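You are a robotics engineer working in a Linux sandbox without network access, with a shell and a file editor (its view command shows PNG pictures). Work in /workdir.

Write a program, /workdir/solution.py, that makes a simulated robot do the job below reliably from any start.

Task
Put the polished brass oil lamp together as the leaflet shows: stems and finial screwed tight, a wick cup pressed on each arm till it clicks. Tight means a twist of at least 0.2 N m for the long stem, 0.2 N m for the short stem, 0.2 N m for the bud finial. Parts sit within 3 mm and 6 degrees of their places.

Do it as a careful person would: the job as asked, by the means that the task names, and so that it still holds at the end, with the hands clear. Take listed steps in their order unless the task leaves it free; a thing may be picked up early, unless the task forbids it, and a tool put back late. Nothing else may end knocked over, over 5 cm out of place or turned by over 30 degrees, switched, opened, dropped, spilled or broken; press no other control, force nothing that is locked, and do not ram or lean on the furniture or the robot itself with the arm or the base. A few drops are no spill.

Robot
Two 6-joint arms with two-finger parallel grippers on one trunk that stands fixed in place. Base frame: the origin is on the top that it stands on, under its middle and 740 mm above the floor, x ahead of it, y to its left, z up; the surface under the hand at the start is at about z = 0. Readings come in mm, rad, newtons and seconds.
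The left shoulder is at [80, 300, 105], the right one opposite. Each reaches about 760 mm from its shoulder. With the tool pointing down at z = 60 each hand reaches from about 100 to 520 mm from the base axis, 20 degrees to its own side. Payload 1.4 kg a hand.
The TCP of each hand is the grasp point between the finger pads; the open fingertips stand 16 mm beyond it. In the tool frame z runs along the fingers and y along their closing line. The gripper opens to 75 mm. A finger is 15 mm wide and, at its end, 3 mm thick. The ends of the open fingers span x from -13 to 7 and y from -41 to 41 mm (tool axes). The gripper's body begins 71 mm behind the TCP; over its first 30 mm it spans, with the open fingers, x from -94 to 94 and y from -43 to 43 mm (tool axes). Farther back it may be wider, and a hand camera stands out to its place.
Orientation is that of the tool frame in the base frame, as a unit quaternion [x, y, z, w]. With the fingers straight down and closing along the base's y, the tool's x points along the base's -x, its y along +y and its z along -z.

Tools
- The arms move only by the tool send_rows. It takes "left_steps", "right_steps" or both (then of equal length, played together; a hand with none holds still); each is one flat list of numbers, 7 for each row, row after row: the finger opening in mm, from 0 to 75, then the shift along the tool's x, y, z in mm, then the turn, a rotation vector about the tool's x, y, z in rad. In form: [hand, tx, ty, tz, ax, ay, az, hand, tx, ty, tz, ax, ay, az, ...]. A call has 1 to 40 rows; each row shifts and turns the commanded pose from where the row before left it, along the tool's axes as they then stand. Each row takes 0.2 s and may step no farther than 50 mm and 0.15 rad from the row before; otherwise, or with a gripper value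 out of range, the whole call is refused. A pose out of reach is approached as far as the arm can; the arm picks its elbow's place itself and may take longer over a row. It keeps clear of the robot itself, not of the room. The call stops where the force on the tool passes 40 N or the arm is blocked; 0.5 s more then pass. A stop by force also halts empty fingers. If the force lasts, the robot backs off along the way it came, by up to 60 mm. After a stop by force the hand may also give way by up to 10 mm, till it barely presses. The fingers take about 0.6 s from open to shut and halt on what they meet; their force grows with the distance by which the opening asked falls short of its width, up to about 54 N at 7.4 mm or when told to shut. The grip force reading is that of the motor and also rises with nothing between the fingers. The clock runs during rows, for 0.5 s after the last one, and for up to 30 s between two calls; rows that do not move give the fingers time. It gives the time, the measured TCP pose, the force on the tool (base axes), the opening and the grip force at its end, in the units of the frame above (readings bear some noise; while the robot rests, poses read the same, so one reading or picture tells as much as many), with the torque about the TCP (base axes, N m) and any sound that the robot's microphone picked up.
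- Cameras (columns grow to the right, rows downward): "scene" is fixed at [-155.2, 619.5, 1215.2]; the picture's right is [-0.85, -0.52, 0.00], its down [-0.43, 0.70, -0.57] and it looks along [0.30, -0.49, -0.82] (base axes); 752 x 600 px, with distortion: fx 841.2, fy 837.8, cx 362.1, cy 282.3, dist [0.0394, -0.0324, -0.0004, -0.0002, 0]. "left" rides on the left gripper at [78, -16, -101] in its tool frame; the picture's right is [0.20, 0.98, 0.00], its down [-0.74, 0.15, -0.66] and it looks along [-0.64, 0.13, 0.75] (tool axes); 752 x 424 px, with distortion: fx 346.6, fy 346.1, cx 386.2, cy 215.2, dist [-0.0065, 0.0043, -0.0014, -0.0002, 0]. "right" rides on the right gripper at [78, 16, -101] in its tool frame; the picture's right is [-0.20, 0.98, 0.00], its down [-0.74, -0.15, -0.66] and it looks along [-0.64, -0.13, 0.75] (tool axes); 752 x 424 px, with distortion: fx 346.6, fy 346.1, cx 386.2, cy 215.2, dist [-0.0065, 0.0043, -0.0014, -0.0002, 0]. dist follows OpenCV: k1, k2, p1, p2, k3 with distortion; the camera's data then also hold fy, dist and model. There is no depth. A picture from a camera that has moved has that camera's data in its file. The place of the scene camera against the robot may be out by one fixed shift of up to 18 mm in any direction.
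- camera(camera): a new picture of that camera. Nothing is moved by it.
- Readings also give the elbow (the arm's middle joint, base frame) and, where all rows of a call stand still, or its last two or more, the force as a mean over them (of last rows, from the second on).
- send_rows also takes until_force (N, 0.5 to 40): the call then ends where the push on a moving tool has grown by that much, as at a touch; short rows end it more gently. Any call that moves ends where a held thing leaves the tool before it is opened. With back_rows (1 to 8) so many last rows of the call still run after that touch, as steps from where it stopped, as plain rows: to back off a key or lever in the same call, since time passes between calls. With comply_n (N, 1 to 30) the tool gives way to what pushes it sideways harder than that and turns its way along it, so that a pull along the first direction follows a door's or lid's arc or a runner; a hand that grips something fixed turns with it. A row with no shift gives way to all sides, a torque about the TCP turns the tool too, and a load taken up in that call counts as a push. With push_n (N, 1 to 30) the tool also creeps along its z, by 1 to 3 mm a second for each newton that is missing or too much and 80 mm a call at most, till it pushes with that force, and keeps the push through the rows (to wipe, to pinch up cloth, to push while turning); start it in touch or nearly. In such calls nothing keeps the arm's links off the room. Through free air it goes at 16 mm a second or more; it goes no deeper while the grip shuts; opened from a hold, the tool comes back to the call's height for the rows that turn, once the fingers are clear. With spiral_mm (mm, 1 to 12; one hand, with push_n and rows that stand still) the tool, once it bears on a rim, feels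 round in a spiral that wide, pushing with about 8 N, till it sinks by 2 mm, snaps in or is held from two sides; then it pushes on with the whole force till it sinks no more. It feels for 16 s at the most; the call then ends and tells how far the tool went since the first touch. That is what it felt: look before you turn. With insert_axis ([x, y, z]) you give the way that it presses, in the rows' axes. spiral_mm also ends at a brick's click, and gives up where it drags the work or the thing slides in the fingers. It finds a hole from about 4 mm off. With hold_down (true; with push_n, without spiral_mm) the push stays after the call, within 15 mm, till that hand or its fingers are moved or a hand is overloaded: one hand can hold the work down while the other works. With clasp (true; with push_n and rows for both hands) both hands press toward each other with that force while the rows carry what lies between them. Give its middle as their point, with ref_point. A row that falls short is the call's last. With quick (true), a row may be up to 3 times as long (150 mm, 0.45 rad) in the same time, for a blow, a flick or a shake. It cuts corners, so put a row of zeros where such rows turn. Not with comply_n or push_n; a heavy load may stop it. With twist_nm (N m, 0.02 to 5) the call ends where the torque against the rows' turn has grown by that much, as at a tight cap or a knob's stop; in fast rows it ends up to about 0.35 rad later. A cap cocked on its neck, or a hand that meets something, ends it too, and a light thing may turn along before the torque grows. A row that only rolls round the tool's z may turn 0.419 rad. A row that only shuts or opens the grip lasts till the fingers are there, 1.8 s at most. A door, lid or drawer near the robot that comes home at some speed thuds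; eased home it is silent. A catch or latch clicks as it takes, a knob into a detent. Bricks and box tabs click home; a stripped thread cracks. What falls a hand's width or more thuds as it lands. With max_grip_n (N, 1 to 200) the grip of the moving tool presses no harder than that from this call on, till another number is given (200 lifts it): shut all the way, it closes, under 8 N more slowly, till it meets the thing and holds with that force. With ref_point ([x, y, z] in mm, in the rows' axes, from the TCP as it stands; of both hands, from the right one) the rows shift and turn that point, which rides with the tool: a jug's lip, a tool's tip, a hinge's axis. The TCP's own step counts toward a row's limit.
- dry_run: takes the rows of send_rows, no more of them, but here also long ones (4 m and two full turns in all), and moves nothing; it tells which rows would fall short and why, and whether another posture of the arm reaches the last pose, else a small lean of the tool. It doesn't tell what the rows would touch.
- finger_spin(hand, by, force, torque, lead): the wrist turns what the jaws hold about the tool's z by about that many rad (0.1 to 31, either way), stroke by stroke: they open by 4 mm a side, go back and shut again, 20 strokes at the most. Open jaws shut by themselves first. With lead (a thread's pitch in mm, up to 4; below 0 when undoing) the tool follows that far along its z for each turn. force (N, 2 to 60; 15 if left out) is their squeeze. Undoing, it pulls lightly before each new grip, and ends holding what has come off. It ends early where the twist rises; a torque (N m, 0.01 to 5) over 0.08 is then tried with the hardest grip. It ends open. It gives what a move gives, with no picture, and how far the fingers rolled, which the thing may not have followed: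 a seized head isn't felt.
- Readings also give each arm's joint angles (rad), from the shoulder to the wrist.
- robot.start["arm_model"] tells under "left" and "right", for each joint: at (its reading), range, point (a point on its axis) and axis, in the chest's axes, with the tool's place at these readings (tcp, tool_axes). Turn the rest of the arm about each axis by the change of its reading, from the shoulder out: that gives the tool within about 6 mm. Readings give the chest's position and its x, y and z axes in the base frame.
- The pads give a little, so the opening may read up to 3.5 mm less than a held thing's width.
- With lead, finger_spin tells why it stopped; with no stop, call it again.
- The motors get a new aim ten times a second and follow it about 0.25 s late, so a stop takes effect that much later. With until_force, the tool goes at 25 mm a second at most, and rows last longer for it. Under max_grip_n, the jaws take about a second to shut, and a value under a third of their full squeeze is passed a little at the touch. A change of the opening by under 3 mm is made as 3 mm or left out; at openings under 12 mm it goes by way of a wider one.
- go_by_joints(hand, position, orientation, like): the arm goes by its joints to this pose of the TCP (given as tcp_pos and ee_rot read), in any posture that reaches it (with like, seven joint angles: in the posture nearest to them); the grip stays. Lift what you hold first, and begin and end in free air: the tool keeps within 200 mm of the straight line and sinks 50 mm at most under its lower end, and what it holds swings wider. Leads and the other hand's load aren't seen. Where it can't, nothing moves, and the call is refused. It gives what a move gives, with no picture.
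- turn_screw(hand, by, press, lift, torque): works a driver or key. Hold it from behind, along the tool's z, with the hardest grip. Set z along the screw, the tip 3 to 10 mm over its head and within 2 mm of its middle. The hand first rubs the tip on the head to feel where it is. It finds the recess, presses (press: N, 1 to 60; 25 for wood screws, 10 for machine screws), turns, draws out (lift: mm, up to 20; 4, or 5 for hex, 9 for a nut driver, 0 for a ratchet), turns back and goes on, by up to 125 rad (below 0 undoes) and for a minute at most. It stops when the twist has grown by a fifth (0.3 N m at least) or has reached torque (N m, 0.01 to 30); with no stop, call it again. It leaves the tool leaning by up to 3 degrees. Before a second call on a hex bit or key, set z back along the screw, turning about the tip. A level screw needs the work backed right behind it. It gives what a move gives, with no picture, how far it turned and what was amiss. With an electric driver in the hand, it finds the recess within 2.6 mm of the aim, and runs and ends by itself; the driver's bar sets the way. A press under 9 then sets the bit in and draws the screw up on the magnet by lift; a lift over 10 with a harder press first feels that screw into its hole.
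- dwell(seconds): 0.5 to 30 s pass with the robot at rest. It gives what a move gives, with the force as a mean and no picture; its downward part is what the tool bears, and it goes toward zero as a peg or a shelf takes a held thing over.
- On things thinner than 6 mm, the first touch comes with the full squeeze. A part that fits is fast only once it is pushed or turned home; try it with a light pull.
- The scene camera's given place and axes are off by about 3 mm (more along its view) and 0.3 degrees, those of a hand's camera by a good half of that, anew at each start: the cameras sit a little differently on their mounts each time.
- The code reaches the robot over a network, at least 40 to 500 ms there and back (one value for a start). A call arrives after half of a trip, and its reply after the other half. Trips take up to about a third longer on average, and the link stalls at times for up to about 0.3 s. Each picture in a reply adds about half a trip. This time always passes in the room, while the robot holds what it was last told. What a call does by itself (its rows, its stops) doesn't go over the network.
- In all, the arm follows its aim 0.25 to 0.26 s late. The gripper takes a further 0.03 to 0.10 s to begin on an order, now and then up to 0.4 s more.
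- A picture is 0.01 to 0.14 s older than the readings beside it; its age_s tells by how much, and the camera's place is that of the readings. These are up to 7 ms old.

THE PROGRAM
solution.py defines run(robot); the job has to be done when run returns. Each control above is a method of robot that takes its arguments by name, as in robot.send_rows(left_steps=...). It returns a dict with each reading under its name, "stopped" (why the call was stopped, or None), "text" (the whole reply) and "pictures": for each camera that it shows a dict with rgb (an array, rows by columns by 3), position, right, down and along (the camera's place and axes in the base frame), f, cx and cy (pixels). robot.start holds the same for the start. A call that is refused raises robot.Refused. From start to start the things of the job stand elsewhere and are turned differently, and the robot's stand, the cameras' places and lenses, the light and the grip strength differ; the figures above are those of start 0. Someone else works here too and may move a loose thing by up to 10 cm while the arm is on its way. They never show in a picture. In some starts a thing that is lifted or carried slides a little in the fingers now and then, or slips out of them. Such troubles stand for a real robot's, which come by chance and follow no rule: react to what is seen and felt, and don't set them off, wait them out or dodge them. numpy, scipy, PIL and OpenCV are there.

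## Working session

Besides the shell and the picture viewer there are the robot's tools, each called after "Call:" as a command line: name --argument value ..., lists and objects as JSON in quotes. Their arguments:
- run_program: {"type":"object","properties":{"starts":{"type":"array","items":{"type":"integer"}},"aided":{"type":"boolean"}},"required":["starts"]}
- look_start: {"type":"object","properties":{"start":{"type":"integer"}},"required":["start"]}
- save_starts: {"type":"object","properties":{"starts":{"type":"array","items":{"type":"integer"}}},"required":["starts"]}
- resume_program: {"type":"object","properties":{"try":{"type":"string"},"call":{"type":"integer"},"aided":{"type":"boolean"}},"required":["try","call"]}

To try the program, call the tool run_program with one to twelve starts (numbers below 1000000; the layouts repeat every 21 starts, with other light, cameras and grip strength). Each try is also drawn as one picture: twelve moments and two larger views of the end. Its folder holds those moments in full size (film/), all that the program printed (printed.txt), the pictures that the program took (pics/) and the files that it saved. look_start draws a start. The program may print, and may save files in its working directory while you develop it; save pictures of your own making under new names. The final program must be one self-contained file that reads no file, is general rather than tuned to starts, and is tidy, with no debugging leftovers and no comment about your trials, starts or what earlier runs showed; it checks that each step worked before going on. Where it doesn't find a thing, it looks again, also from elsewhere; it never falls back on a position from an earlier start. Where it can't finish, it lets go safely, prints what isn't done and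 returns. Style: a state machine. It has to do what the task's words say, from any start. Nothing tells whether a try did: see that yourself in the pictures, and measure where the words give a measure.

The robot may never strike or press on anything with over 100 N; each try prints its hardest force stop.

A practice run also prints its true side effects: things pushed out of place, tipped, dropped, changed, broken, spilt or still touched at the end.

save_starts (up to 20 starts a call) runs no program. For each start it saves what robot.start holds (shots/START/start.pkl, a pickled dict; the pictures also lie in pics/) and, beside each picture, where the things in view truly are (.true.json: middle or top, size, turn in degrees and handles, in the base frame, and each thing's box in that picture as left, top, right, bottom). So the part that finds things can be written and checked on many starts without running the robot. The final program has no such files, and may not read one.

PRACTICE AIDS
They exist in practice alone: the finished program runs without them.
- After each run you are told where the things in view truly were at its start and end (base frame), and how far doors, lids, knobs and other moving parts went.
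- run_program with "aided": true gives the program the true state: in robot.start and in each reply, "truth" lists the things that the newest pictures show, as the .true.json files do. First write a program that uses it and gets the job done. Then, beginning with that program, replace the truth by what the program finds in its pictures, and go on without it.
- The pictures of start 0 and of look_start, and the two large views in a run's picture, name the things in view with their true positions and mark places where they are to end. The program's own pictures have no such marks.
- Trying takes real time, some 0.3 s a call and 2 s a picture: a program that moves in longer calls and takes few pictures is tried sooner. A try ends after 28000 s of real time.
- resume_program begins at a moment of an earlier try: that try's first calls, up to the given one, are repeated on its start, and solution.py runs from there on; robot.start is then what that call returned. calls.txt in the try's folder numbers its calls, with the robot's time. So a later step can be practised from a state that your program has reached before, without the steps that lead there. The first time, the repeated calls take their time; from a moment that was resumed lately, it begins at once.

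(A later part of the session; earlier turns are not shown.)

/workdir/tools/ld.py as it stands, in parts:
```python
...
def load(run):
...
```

View /workdir/my/layouts.png

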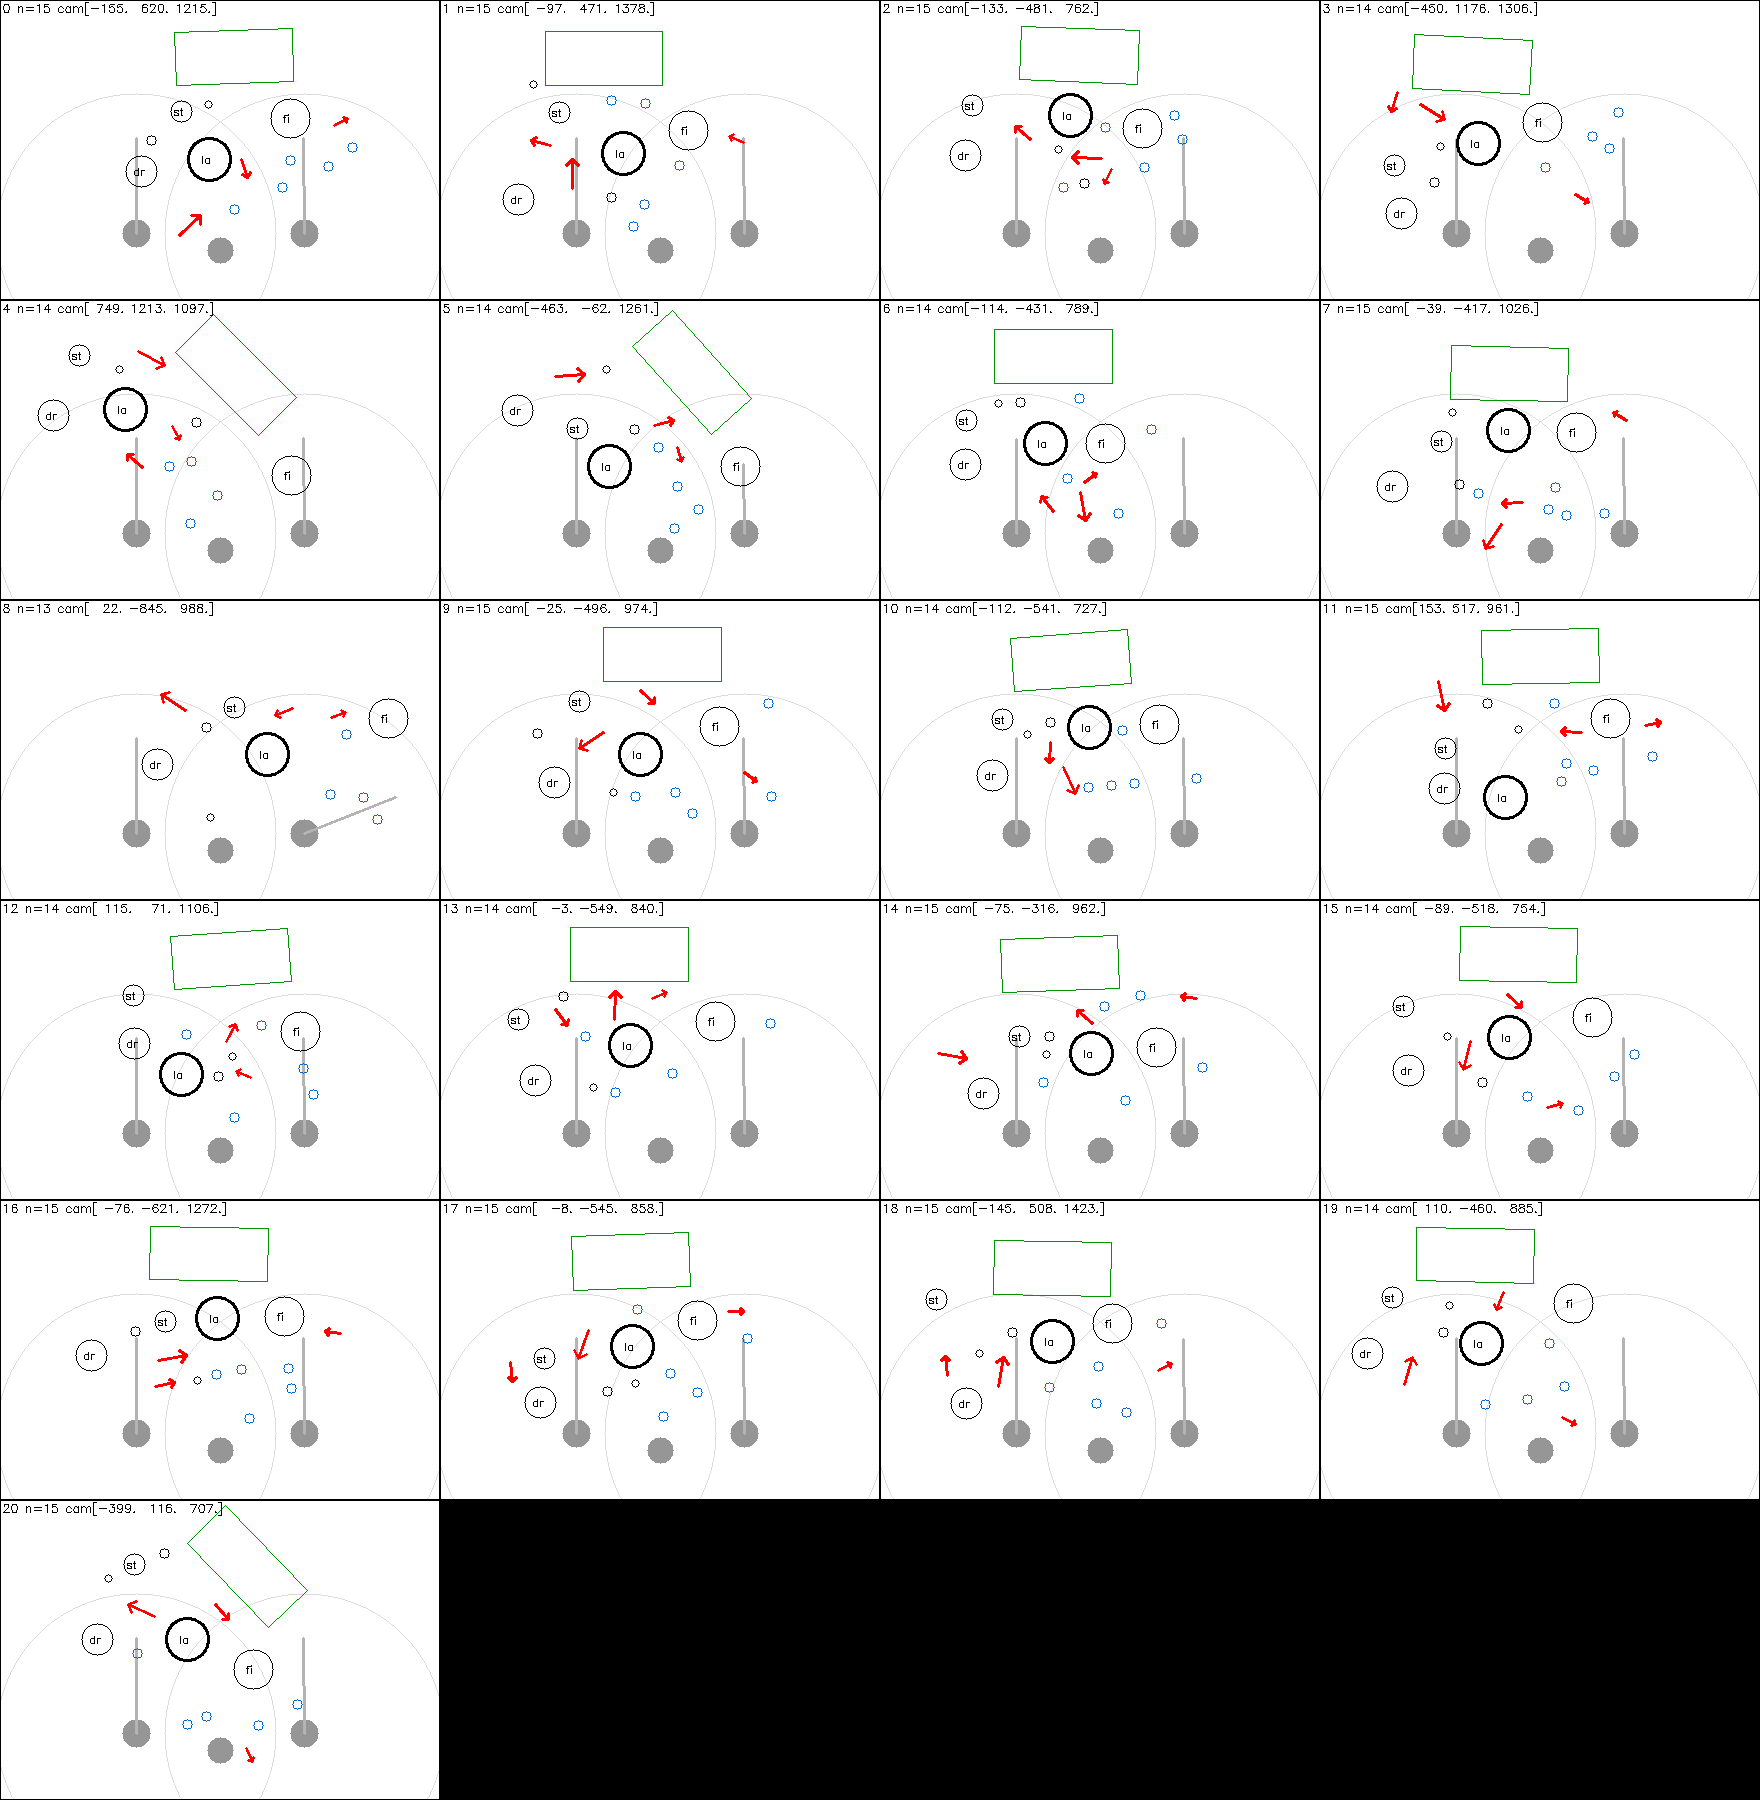

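```bash
cd /workdir && cat runs/021_start1/solution.py; cat tools/det2.py; cat runs/014_start0/solution.py; tail -40 runs/014_start0/printed.txt | cut -c1-200; cat runs/020_start0/solution.py; tail -30 runs/020_start0/printed.txt | cut -c1-200
```

```text
import sys,os
sys.path.insert(0,'/workdir')
from exp import *
def run(robot):
    r=Rec(robot)
    try:
        A={s:Arm2(r,s) for s in CAL0}
        rng=np.random.default_rng(1)
        for a in A.values():
            p,R=a.cmd(); az=np.arctan2(p[1]-300*a.sg,p[0]-60)
            a.goj([60+300*np.cos(az),300*a.sg+300*np.sin(az),200],tool(az,rad(25)))
        for az in (75,20):
            for a in A.values(): a.goj([60+200*np.cos(rad(az)),a.sg*(300+200*np.sin(rad(az))),260],tool(rad(az)*a.sg,rad(45)))
            r.camera(camera='scene')
        for a in A.values():
            n=0
            while n<16:
                p=np.array([rng.uniform(170,400),a.sg*rng.uniform(130,420),rng.uniform(150,230)])
                t=np.array([rng.uniform(250,450),a.sg*rng.uniform(-150,250),0]); d=t-p
                R=tool(np.arctan2(d[1],d[0]),rad(rng.uniform(-15,40)),rng.normal(0,.25))
                q=a.ik(p,R)
                if q is None or np.hypot(*(a.k.chain(q)[2][5][:2]))<200 or np.hypot(*(p+R@[90,0,-110])[:2])<180: continue
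                if min(a.k.fk(a.qc+(q-a.qc)*s)[0][2] for s in np.linspace(0,1,9))<140: continue
                n+=1; a.goj(p,R); print('    qerr',1000*(a.q()-a.qc)); r.camera(camera=a.side)
            a.goj([320,130*a.sg,200],tool(rad(-35*a.sg),rad(35))); q0=a.qc.copy()
            for k in (1,2,3,4,6,5,4,3,2,0,1,2,3):
                a.send([q0+k*np.array([.004,.004,.004,.008,.008,.008])],quiet=True); print('  step',k,1000*(a.q()-q0),1000*(a.q()-a.qc))
            a.goj([60+200*np.cos(rad(20)),a.sg*(300+200*np.sin(rad(20))),260],tool(rad(20)*a.sg,rad(45)))
    finally:
        r.save()
from det import *
def lf(W,T):
    t=[t for t in T if t['name']=='leaflet'][0]; P=W.leaflet_pose(); return (apply(inverse(P),t['centre'])[:2]-(96.5,0)).round(),round(heading(P[:3,0])/DEG-90-t['yaw']),round(float(W.leaflet_evidence),2)
def alltruth(L):
    T=[]
    for d in [x[2] for x in L]:
        T+=[t for t in d.get('truth') or [] if all(norm(np.array(t['centre'])-u['centre'])>20 for u in T)]
    return T
if __name__=='__main__':
  for i in map(int,sys.argv[1:]):
    L,P=load(RUNS[i]); r=R(None); W=World(r); T=alltruth(L); t=time.time()
    for p in P:
        for s in SIDES: W.hands[s].follow(readq(p['read'],s),75.)
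        r.S={'pictures':{p['cam']:p}}; W.look(p['cam'])
        if p['cam']=='scene': W.find_leaflet(); print('  ',report(W,T),lf(W,T))
    print(i,round(time.time()-t),report(W,T),lf(W,T))
import sys,os
sys.path.insert(0,'/workdir')
from exp import *
def s2(r): print('      ',[(t['name'][:6],t['centre'],t['yaw'],t['tilt']) for t in r.last['truth'] if t['name'] in('lamp foot','long stem','large bead')])
def run(robot):
    r=Rec(robot)
    try:
        A={s:Arm2(r,s,CAL0[s]) for s in CAL0}; a,o=A['left'],A['right']
        a.w=0; reset(r,a)
        F=np.array([322.,39,0])
        a.grip(50); s2(r)
        a.go(F+92*Z,tool(rad(-75),rad(55)),mm=5); s2(r); turn(a,F,85); 
        for k in range(12):
            a.grip(0); 
            for i in range(2): turn(a,F,-55); s2(r)
            a.grip(50); turn(a,F,110,8,quiet=True)
            if abs(now(r,'foot')['yaw']+5)>20: break
    finally:
        r.save()
       [('lamp f', [321.0, 39.0, 46.0], -5.0, 0), ('large ', [321.0, 39.0, 68.0], 35.0, 0), ('long s', [321.0, 39.0, 135.0], -118.0, 0)]
32 l 191.9 at [322.8  39.   91.6] err [ 0.7 -0.  -0.5] [ 0.1 -0.7 -0. ] F [-3.5, -0.2, -0.4] [0.08, -0.19, 0.03] w 28.1 54.1
       [('lamp f', [321.0, 39.0, 46.0], -5.0, 0), ('large ', [321.0, 39.0, 68.0], 35.0, 0), ('long s', [321.0, 39.0, 135.0], -173.0, 0)]
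33 l 193.2 at [322.3  39.1  91.1] err [ 0.2  0.  -1. ] [-0.2 -0.4 -0.1] F [-1.0, -1.0, -1.0] [0.05, -0.03, 0.0] w 50.2 0.0
35 l 198.3 at [322.9  39.5  91.9] err [ 1.   0.4 -0.2] [-0.1  0.3  0.2] F [-1.1, 0.7, 0.7] [-0.14, -0.06, -0.05] w 28.7 54.0
36 l 201.2 at [323.5  39.2  92.2] err [1.6 0.1 0.1] [0.3 0.  0.2] F [2.8, -2.7, 0.4] [-0.02, 0.04, 0.03] w 28.5 54.2
       [('lamp f', [321.0, 39.0, 46.0], -5.0, 0), ('large ', [321.0, 39.0, 68.0], 35.0, 0), ('long s', [321.0, 39.0, 135.0], 133.0, 0)]
37 l 204.1 at [323.   39.4  92.1] err [ 0.9  0.2 -0. ] [ 0.  -0.5 -0.1] F [-2.8, 0.8, -0.6] [0.0, -0.2, 0.04] w 28.5 54.7
       [('lamp f', [321.0, 39.0, 46.0], -5.0, 0), ('large ', [321.0, 39.0, 68.0], 35.0, 0), ('long s', [321.0, 39.0, 134.0], 78.0, 0)]
38 l 205.4 at [323.   39.3  92. ] err [ 0.9  0.2 -0.1] [-0.  -0.5  0.1] F [0.4, -0.3, 0.8] [0.0, -0.04, 0.03] w 50.4 0.0
40 l 210.3 at [322.4  39.6  91.7] err [ 0.6  0.5 -0.4] [-0.2  0.  -0.1] F [0.6, 0.4, -0.2] [0.01, 0.04, -0.04] w 28.5 54.4
41 l 213.3 at [323.9  39.   92.1] err [ 1.9 -0.2  0.1] [ 0.2 -0.2  0.2] F [-1.0, -0.3, 1.5] [0.12, -0.06, 0.07] w 28.3 53.9
       [('lamp f', [321.0, 39.0, 46.0], -5.0, 0), ('large ', [321.0, 39.0, 68.0], 35.0, 0), ('long s', [321.0, 39.0, 134.0], 26.0, 0)]
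42 l 216.1 at [322.7  38.7  92.6] err [ 0.6 -0.5  0.5] [ 0.1 -0.6 -0.1] F [-2.9, 1.1, 0.1] [-0.06, -0.21, 0.02] w 28.3 54.3
       [('lamp f', [321.0, 39.0, 46.0], -5.0, 0), ('large ', [321.0, 39.0, 68.0], 35.0, 0), ('long s', [321.0, 39.0, 134.0], -29.0, 0)]
43 l 217.3 at [322.8  39.6  91.3] err [ 0.7  0.5 -0.8] [0.  0.1 0.1] F [-0.9, -1.1, 0.9] [-0.01, 0.01, -0.03] w 50.4 0.0
45 l 222.8 at [323.7  39.7  92. ] err [ 1.9  0.6 -0.1] [-0.2  0.2  0.1] F [-0.1, -1.4, 0.3] [0.05, 0.08, -0.03] w 28.5 54.1
46 l 225.7 at [323.9  38.6  92.2] err [ 2.  -0.6  0.1] [ 0.  -0.3 -0.2] F [-0.9, 0.2, 0.2] [-0.01, -0.07, 0.06] w 28.3 53.8
       [('lamp f', [321.0, 39.0, 46.0], -5.0, 0), ('large ', [321.0, 39.0, 68.0], 35.0, 0), ('long s', [321.0, 39.0, 134.0], -84.0, 0)]
47 l 228.6 at [322.2  38.3  92.2] err [ 0.  -0.8  0.1] [ 0.  -0.5 -0.5] F [0.2, -0.9, -1.0] [-0.06, -0.1, 0.03] w 28.3 53.5
       [('lamp f', [321.0, 39.0, 46.0], -5.0, 0), ('large ', [321.0, 39.0, 68.0], 35.0, 0), ('long s', [321.0, 39.0, 134.0], -139.0, 0)]
48 l 229.9 at [322.8  39.2  92. ] err [ 0.6  0.1 -0.2] [ 0.1 -0.2 -0.2] F [-1.1, 0.8, -0.9] [0.01, -0.06, -0.02] w 50.4 0.1
50 l 235.3 at [323.3  39.8  91.6] err [ 1.5  0.7 -0.5] [-0.5  0.2 -0. ] F [-0.1, 1.3, 0.5] [-0.17, -0.05, -0.05] w 28.7 53.3
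51 l 238.4 at [324.5  38.7  92.7] err [ 2.5 -0.6  0.6] [0.3 0.  0.4] F [-1.1, -0.1, 0.4] [-0.05, -0.04, 0.05] w 28.5 52.8
       [('lamp f', [321.0, 39.0, 46.0], -5.0, 0), ('large ', [321.0, 39.0, 68.0], 35.0, 0), ('long s', [321.0, 39.0, 134.0], 168.0, 0)]
52 l 241.3 at [324.8  40.8  92.4] err [2.6 1.6 0.2] [0.7 0.4 1.6] F [-2.7, -1.6, 0.0] [0.11, -0.06, 0.44] w 29.3 53.6
       [('lamp f', [323.0, 42.0, 46.0], -9.0, 0), ('large ', [323.0, 42.0, 68.0], 31.0, 0), ('long s', [323.0, 42.0, 133.0], 130.0, 0)]
53 l 242.6 at [324.3  40.3  92.1] err [ 2.1  1.1 -0. ] [ 0.6 -0.4  0.7] F [-1.5, 0.7, -0.8] [0.01, -0.01, 0.06] w 50.2 0.0
55 l 248.1 at [322.6  42.   92. ] err [ 0.8  2.8 -0.2] [0.1 0.3 0.2] F [0.1, 0.2, -0.2] [0.03, 0.06, -0.04] w 29.3 53.8
56 l 251.1 at [326.8  39.4  93.4] err [4.9 0.1 1.3] [-0.5 -0.4  1.5] F [2.3, -2.6, 0.5] [0.01, 0.07, 0.17] w 28.7 50.2
       [('lamp f', [323.0, 42.0, 46.0], -9.0, 0), ('large ', [323.0, 42.0, 68.0], 31.0, 0), ('long s', [323.0, 42.0, 133.0], 130.0, 0)]
57 l 253.9 at [323.   33.8  93.6] err [ 0.8 -5.4  1.5] [-1.2 -0.5 -0.3] F [-2.9, -2.9, 0.4] [-0.28, -0.29, 0.38] w 27.6 44.0
       [('lamp f', [323.0, 44.0, 46.0], -11.0, 0), ('large ', [323.0, 44.0, 68.0], 28.0, 0), ('long s', [323.0, 44.0, 133.0], 128.0, 0)]
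58 l 255.6 at [320.4  35.7  92.8] err [-1.8 -3.5  0.7] [-0.7  0.5 -0.3] F [-1.8, -0.5, -0.7] [-0.03, -0.03, 0.02] w 50.5 0.0
60 l 261.0 at [322.   43.5  91.8] err [ 0.2  4.4 -0.4] [1.  0.4 0.2] F [0.4, 1.3, 0.8] [-0.11, 0.02, -0.07] w 29.3 54.1
61 l 263.9 at [326.7  41.5  94. ] err [4.8 2.2 1.8] [-0.  -0.4  1.4] F [0.4, -0.8, -0.5] [-0.04, 0.05, 0.17] w 28.9 50.7
       [('lamp f', [323.0, 44.0, 46.0], -12.0, 0), ('large ', [323.0, 44.0, 68.0], 28.0, 0), ('long s', [323.0, 44.0, 133.0], 128.0, 0)]
62 l 266.8 at [323.5  35.3  94.1] err [ 1.3 -3.9  2. ] [-1.1 -0.5 -0.3] F [-4.1, 0.5, -0.4] [-0.56, -0.3, 0.47] w 27.6 44.3
       [('lamp f', [323.0, 46.0, 46.0], -14.0, 0), ('large ', [323.0, 46.0, 68.0], 26.0, 0), ('long s', [323.0, 46.0, 133.0], 126.0, 0)]
63 l 268.1 at [322.   36.5  93.1] err [-0.2 -2.7  0.9] [-0.8 -0.  -0.3] F [-0.6, -0.3, 0.5] [-0.05, -0.05, -0.03] w 50.5 0.0
import sys,os
sys.path.insert(0,'/workdir')
from exp import *
def run(robot):
    r=Rec(robot)
    try:
        A={s:Arm2(r,s,CAL0[s]) for s in CAL0}; o,a=A['left'],A['right']
        a.w=0; o.w=50; reset(r,a); F=footxy(r)
        cup=lambda: min((t for t in r.last['truth'] if 'cup' in t['name']),key=lambda t:np.linalg.norm(t['centre']-a.true()[0]))
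        def sc(): t=cup(); print('      cup',t['centre'],t['tilt'],t['foot_top_z'],end=''); s2(r,'foot','ring')
        a.grip(52); sc(); S=np.r_[cup()['centre'][:2],0]; R=tool(rad(37),rad(25))
        a.go(S+180*Z-R@[6,0,16]+np.array([.8,.6,0])*1,R); a.grip(14); a.settle(1); sc()
        pass
        a.go(a.cmd()[0]-18*Z,mm=3)
        pass
        a.qc=a.q(); p,R,P,Ax=a.k.chain(a.qc); J=np.r_[np.cross(Ax,p-P).T/1000,Ax.T]; K=np.array([80,80,80,10,10,10.])
        print(a.qc)
        for f in (5,10,15,20,25,30):
            b=J[:3].T@(-f*(Z-0.1*np.array([.8,.6,0])))/K; q0=a.qc.copy(); b0=a.bias; a.bias=b
            d=a.send([q0+(b0-b)*(1-i/3) for i in (1,2,3)]); sc()
            #@np.r_[a.force(),d['right_wrist_torque']]; print('    tau',tau,'dq',1000*(a.q()-q0-b),'k',tau/(a.q()-q0-b))
        a.bias*=0; a.go(a.cmd()[0]+20*Z,mm=3) if 0 else None
        pass
    finally:
        r.save()
2 r 396.4 at [268.    0.2 165.2] err [-0.2  0.   0.2] [ 0.1 -0.   0. ] F [0.5, 0.7, 0.2] [-0.02, 0.03, -0.01] w 52.2 0.2
      cup [269.0, 2.0, 158.0] 0 [147.0, 169.0]       [('lamp foo', [323.0, 42.0, 46.0], -9.0, 0), ('five-arm', [325.0, 37.0, 144.0], 19.0, 0)]
3 r 398.0 at [268.9   1.4 196.5] err [ 0.2 -0.4 -0.5] [ 0.2 -0.3 -0.1] F [-1.1, -2.1, -3.2] [0.08, -0.02, -0.02] w 52.2 0.1
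4 r 399.6 at [269.6   2.4 196.4] err [ 0.8  0.6 -0.6] [-0.1  0.  -0.1] F [-0.5, 0.1, -0.6] [0.04, -0.01, 0.0] w 14.2 0.1
5 r 400.7 at [269.2   2.  197.5] err [0.5 0.2 0.5] [-0.1 -0.1 -0.1] F [1.5, 1.4, 1.2] [-0.02, -0.01, 0.03] w 14.2 0.0
      cup [269.0, 2.0, 158.0] 0 [147.0, 169.0]       [('lamp foo', [323.0, 42.0, 46.0], -9.0, 0), ('five-arm', [325.0, 37.0, 144.0], 19.0, 0)]
6 r 402.8 at [268.4   1.5 180.6] err [-0.4 -0.3  1.6] [ 0.1 -0.2 -0.1] F [1.4, 1.3, 1.1] [-0.04, 0.02, 0.01] w 14.2 0.1
[1.01 0.15 1.42 1.11 1.71 0.29]
7 r 404.3 at [268.1   0.7 178.3] err [-0.2 -0.7 -2.3] [-0.3  0.4  0.1] F [0.2, 2.7, 4.5] [0.0, 0.03, -0.03] w 14.2 0.0
      cup [268.0, 1.0, 155.0] 3 [143.0, 168.0]       [('lamp foo', [323.0, 42.0, 46.0], -9.0, 0), ('five-arm', [325.0, 36.0, 145.0], 19.0, 3)]
8 r 405.8 at [267.2   0.8 177.2] err [-1.1 -0.7 -3.4] [-0.5  0.6  0.1] F [0.6, -0.7, 9.6] [-0.08, 0.02, 0.0] w 14.2 0.1
      cup [268.0, 1.0, 155.0] 3 [143.0, 167.0]       [('lamp foo', [323.0, 42.0, 46.0], -9.0, 0), ('five-arm', [325.0, 36.0, 145.0], 19.0, 3)]
9 r 407.2 at [266.9   0.6 176.6] err [-1.5 -0.9 -4.1] [-0.6  0.7  0.1] F [0.0, -0.5, 13.0] [-0.02, 0.03, 0.04] w 14.2 0.1
      cup [268.0, 1.0, 155.0] 3 [143.0, 167.0]       [('lamp foo', [323.0, 42.0, 46.0], -9.0, 0), ('five-arm', [325.0, 36.0, 145.0], 19.0, 3)]
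10 r 408.7 at [266.8   0.3 175.6] err [-1.6 -1.2 -5. ] [-0.9  0.9  0.1] F [-0.1, 0.8, 18.8] [-0.05, 0.07, 0.03] w 14.2 0.1
      cup [269.0, 0.0, 155.0] 2 [143.0, 167.0]       [('lamp foo', [323.0, 42.0, 46.0], -9.0, 0), ('five-arm', [325.0, 36.0, 145.0], 19.0, 3)]
11 r 410.2 at [265.6  -1.7 171.5] err [-2.7 -3.2 -9.2] [-1.6  1.6  0. ] F [-2.0, -0.6, 21.3] [-0.03, 0.03, 0.03] w 14.2 0.0 heard: snap
      cup [268.0, 1.0, 154.0] 3 [141.0, 166.0]       [('lamp foo', [323.0, 42.0, 46.0], -9.0, 0), ('five-arm', [325.0, 36.0, 145.0], 19.0, 3)]
12 r 411.7 at [265.6  -1.4 167.8] err [ -2.7  -2.9 -12.8] [-2.1  2.   0.2] F [-0.7, 0.1, 25.5] [0.02, 0.05, 0.0] w 14.2 0.1
      cup [268.0, 1.0, 154.0] 3 [141.0, 166.0]       [('lamp foo', [323.0, 42.0, 46.0], -9.0, 0), ('five-arm', [325.0, 36.0, 144.0], 19.0, 3)]
```

```bash
cd /workdir && python - <<'E'
import pickle
L=pickle.load(open('runs/020_start0/log.pkl','rb'))
d=L[11][2]; print({k:v for k,v in d.items() if k not in('truth','text')})
E
tail -32 runs/013_start0/printed.txt | cut -c1-170; head -5 runs/020_start0/calls.txt | cut -c1-150;  tail -3 runs/020_start0/calls.txt | cut -c1-150; ls runs/020_start0/pics | head; du -sh runs; df -h . | tail -1
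```

```text
{'stopped': None, 't': 410.2, 'left_tcp_pos': [198.3, 115.3, 179.7], 'left_ee_rot': [0.474, 0.807, -0.183, 0.302], 'left_contact_force': [0.3, -0.5, 0.7], 'left_wrist_torque': [0.04, 0.03, 0.02], 'left_gripper_width': 49.8, 'left_gripper_force': 0.0, 'left_joint angles': [0.85, -0.627, 0.0, 2.15, 0.909, 1.422, -0.157], 'left_elbow': [-29.0, 401.1, 318.9], 'right_tcp_pos': [265.0, 7.6, 182.4], 'right_ee_rot': [-0.327, 0.92, 0.077, 0.204], 'right_contact_force': [-2.0, -0.6, 21.3], 'right_wrist_torque': [-0.03, 0.03, 0.03], 'right_gripper_width': 14.2, 'right_gripper_force': 0.0, 'right_joint angles': [1.005, 0.166, 0.0, 1.429, 1.127, 1.698, 0.295], 'right_elbow': [94.0, -246.0, 365.0], "right joints allow a turn about the tool's z of": [1.745, -0.524], 'chest position': [-0.0, -0.0, 105.0], 'chest axes': [[1.0, 0.0, 0.0002], [0.0, 1.0, 0.0], [-0.0002, 0.0, 1.0]], 'heard': 'snap', 'pictures': {}, 'wall': 2.8535664081573486}
20 l 97.7 at [312.5  38.3 105.2] err [ 1.7  0.  -0.8] [-0.2 -0.3  0.1] F [-0.3, -1.1, -1.3] [0.02, 0.01, 0.0] w 28.9 54.0
    TRUE long stem [322.0, 39.0, 149.0] yaw -173.0 tilt 5 {'foot_top_z': [97.0, 202.0]}
23 l 100.2 at [310.5  38.7 102.7] err [-0.3  0.5 -0.3] [-0.1 -0.3  0. ] F [1.0, -0.9, -3.0] [-0.03, 0.04, -0.05] w 28.9 54.0
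    TRUE lamp foot [322.0, 39.0, 46.0] yaw -5.0 tilt 0 {'foot_top_z': [0.0, 91.0]}
    TRUE long stem [321.0, 40.0, 147.0] yaw -173.0 tilt 5 {'foot_top_z': [94.0, 200.0]}
24 l 101.5 at [311.1  38.5 101.4] err [0.3 0.2 1.4] [-0.2 -0.3  0.1] F [0.6, 0.1, -2.0] [0.01, 0.06, -0.01] w 28.9 54.2
    TRUE lamp foot [322.0, 39.0, 46.0] yaw -5.0 tilt 0 {'foot_top_z': [0.0, 91.0]}
    TRUE long stem [321.0, 40.0, 146.0] yaw -173.0 tilt 5 {'foot_top_z': [93.0, 199.0]}
25 l 102.9 at [310.9  38.8  99. ] err [0.1 0.6 2. ] [-0.2 -0.3  0.1] F [-0.2, -0.7, -1.7] [0.01, 0.04, 0.01] w 28.9 54.2
    TRUE lamp foot [322.0, 39.0, 46.0] yaw -5.0 tilt 0 {'foot_top_z': [0.0, 91.0]}
    TRUE long stem [321.0, 40.0, 144.0] yaw -173.0 tilt 5 {'foot_top_z': [91.0, 196.0]}
26 l 104.3 at [312.3  38.8  98.4] err [1.5 0.6 4.4] [-0.6 -0.6  0.5] F [-1.5, -0.3, 1.6] [0.03, 0.09, -0.02] w 28.9 54.2
    TRUE lamp foot [322.0, 39.0, 46.0] yaw -5.0 tilt 0 {'foot_top_z': [0.0, 91.0]}
    TRUE long stem [322.0, 40.0, 143.0] yaw -173.0 tilt 5 {'foot_top_z': [90.0, 196.0]}
27 l 105.6 at [312.3  37.3  98.4] err [ 1.6 -1.   7.4] [-1.  -1.   0.4] F [0.1, -0.2, 0.9] [0.01, 0.07, -0.07] w 28.9 54.1
    TRUE lamp foot [322.0, 39.0, 46.0] yaw -5.0 tilt 0 {'foot_top_z': [0.0, 91.0]}
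    TRUE long stem [322.0, 39.0, 143.0] yaw -173.0 tilt 5 {'foot_top_z': [90.0, 196.0]}
28 l 106.8 at [313.5  36.8  98.3] err [ 2.7 -1.5 10.3] [-1.5 -1.6  0.8] F [-0.5, 1.0, 0.9] [0.01, 0.07, -0.03] w 28.9 54.0
    TRUE lamp foot [322.0, 39.0, 46.0] yaw -5.0 tilt 0 {'foot_top_z': [0.0, 91.0]}
    TRUE long stem [323.0, 39.0, 143.0] yaw -173.0 tilt 5 {'foot_top_z': [90.0, 196.0]}
31 l 109.8 at [314.6  41.6  98.4] err [ 3.4 -0.5 10.4] [-1.4 -1.7  1.5] F [-3.2, 1.2, 1.1] [0.04, 0.04, 0.03] w 28.9 54.2
    TRUE lamp foot [322.0, 39.0, 46.0] yaw -5.0 tilt 0 {'foot_top_z': [0.0, 91.0]}
    TRUE long stem [322.0, 39.0, 143.0] yaw 168.0 tilt 4 {'foot_top_z': [90.0, 196.0]}
32 l 111.5 at [318.1  44.4  98. ] err [ 5.2 -1.2 10. ] [-1.8 -1.9  1.7] F [3.0, -3.9, -1.2] [0.07, 0.03, 0.05] w 28.9 53.7
    TRUE lamp foot [322.0, 39.0, 46.0] yaw -5.0 tilt 0 {'foot_top_z': [0.0, 91.0]}
    TRUE long stem [325.0, 39.0, 141.0] yaw 148.0 tilt 4 {'foot_top_z': [88.0, 193.0]}
33 l 113.2 at [319.   46.1  93.6] err [ 3.3 -2.2  5.6] [-0.8 -1.2  1.1] F [0.7, -4.1, -3.0] [0.06, 0.07, 0.09] w 28.9 53.8
    TRUE lamp foot [322.0, 39.0, 46.0] yaw -5.0 tilt 0 {'foot_top_z': [0.0, 91.0]}
    TRUE long stem [322.0, 39.0, 137.0] yaw 128.0 tilt 0 {'foot_top_z': [86.0, 189.0]}
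34 l 115.0 at [321.5  47.6  93.6] err [ 2.2 -2.4  5.5] [-0.5 -0.9  1. ] F [-3.6, -0.2, -0.8] [-0.05, 0.04, 0.06] w 28.9 53.8
    TRUE lamp foot [322.0, 39.0, 46.0] yaw -5.0 tilt 0 {'foot_top_z': [0.0, 91.0]}
    TRUE long stem [322.0, 39.0, 137.0] yaw 108.0 tilt 0 {'foot_top_z': [86.0, 189.0]}
1 3.0 s send_rows
2 5.0 s send_rows
3 6.8 s send_rows
4 8.4 s send_rows
5 9.7 s send_rows
241 408.7 s send_rows
242 410.2 s send_rows
243 411.7 s send_rows
285M	runs
/dev/vda        252G  2.0G   80G   3% /ls: cannot access 'runs/020_start0/pics': No such file or directory
```

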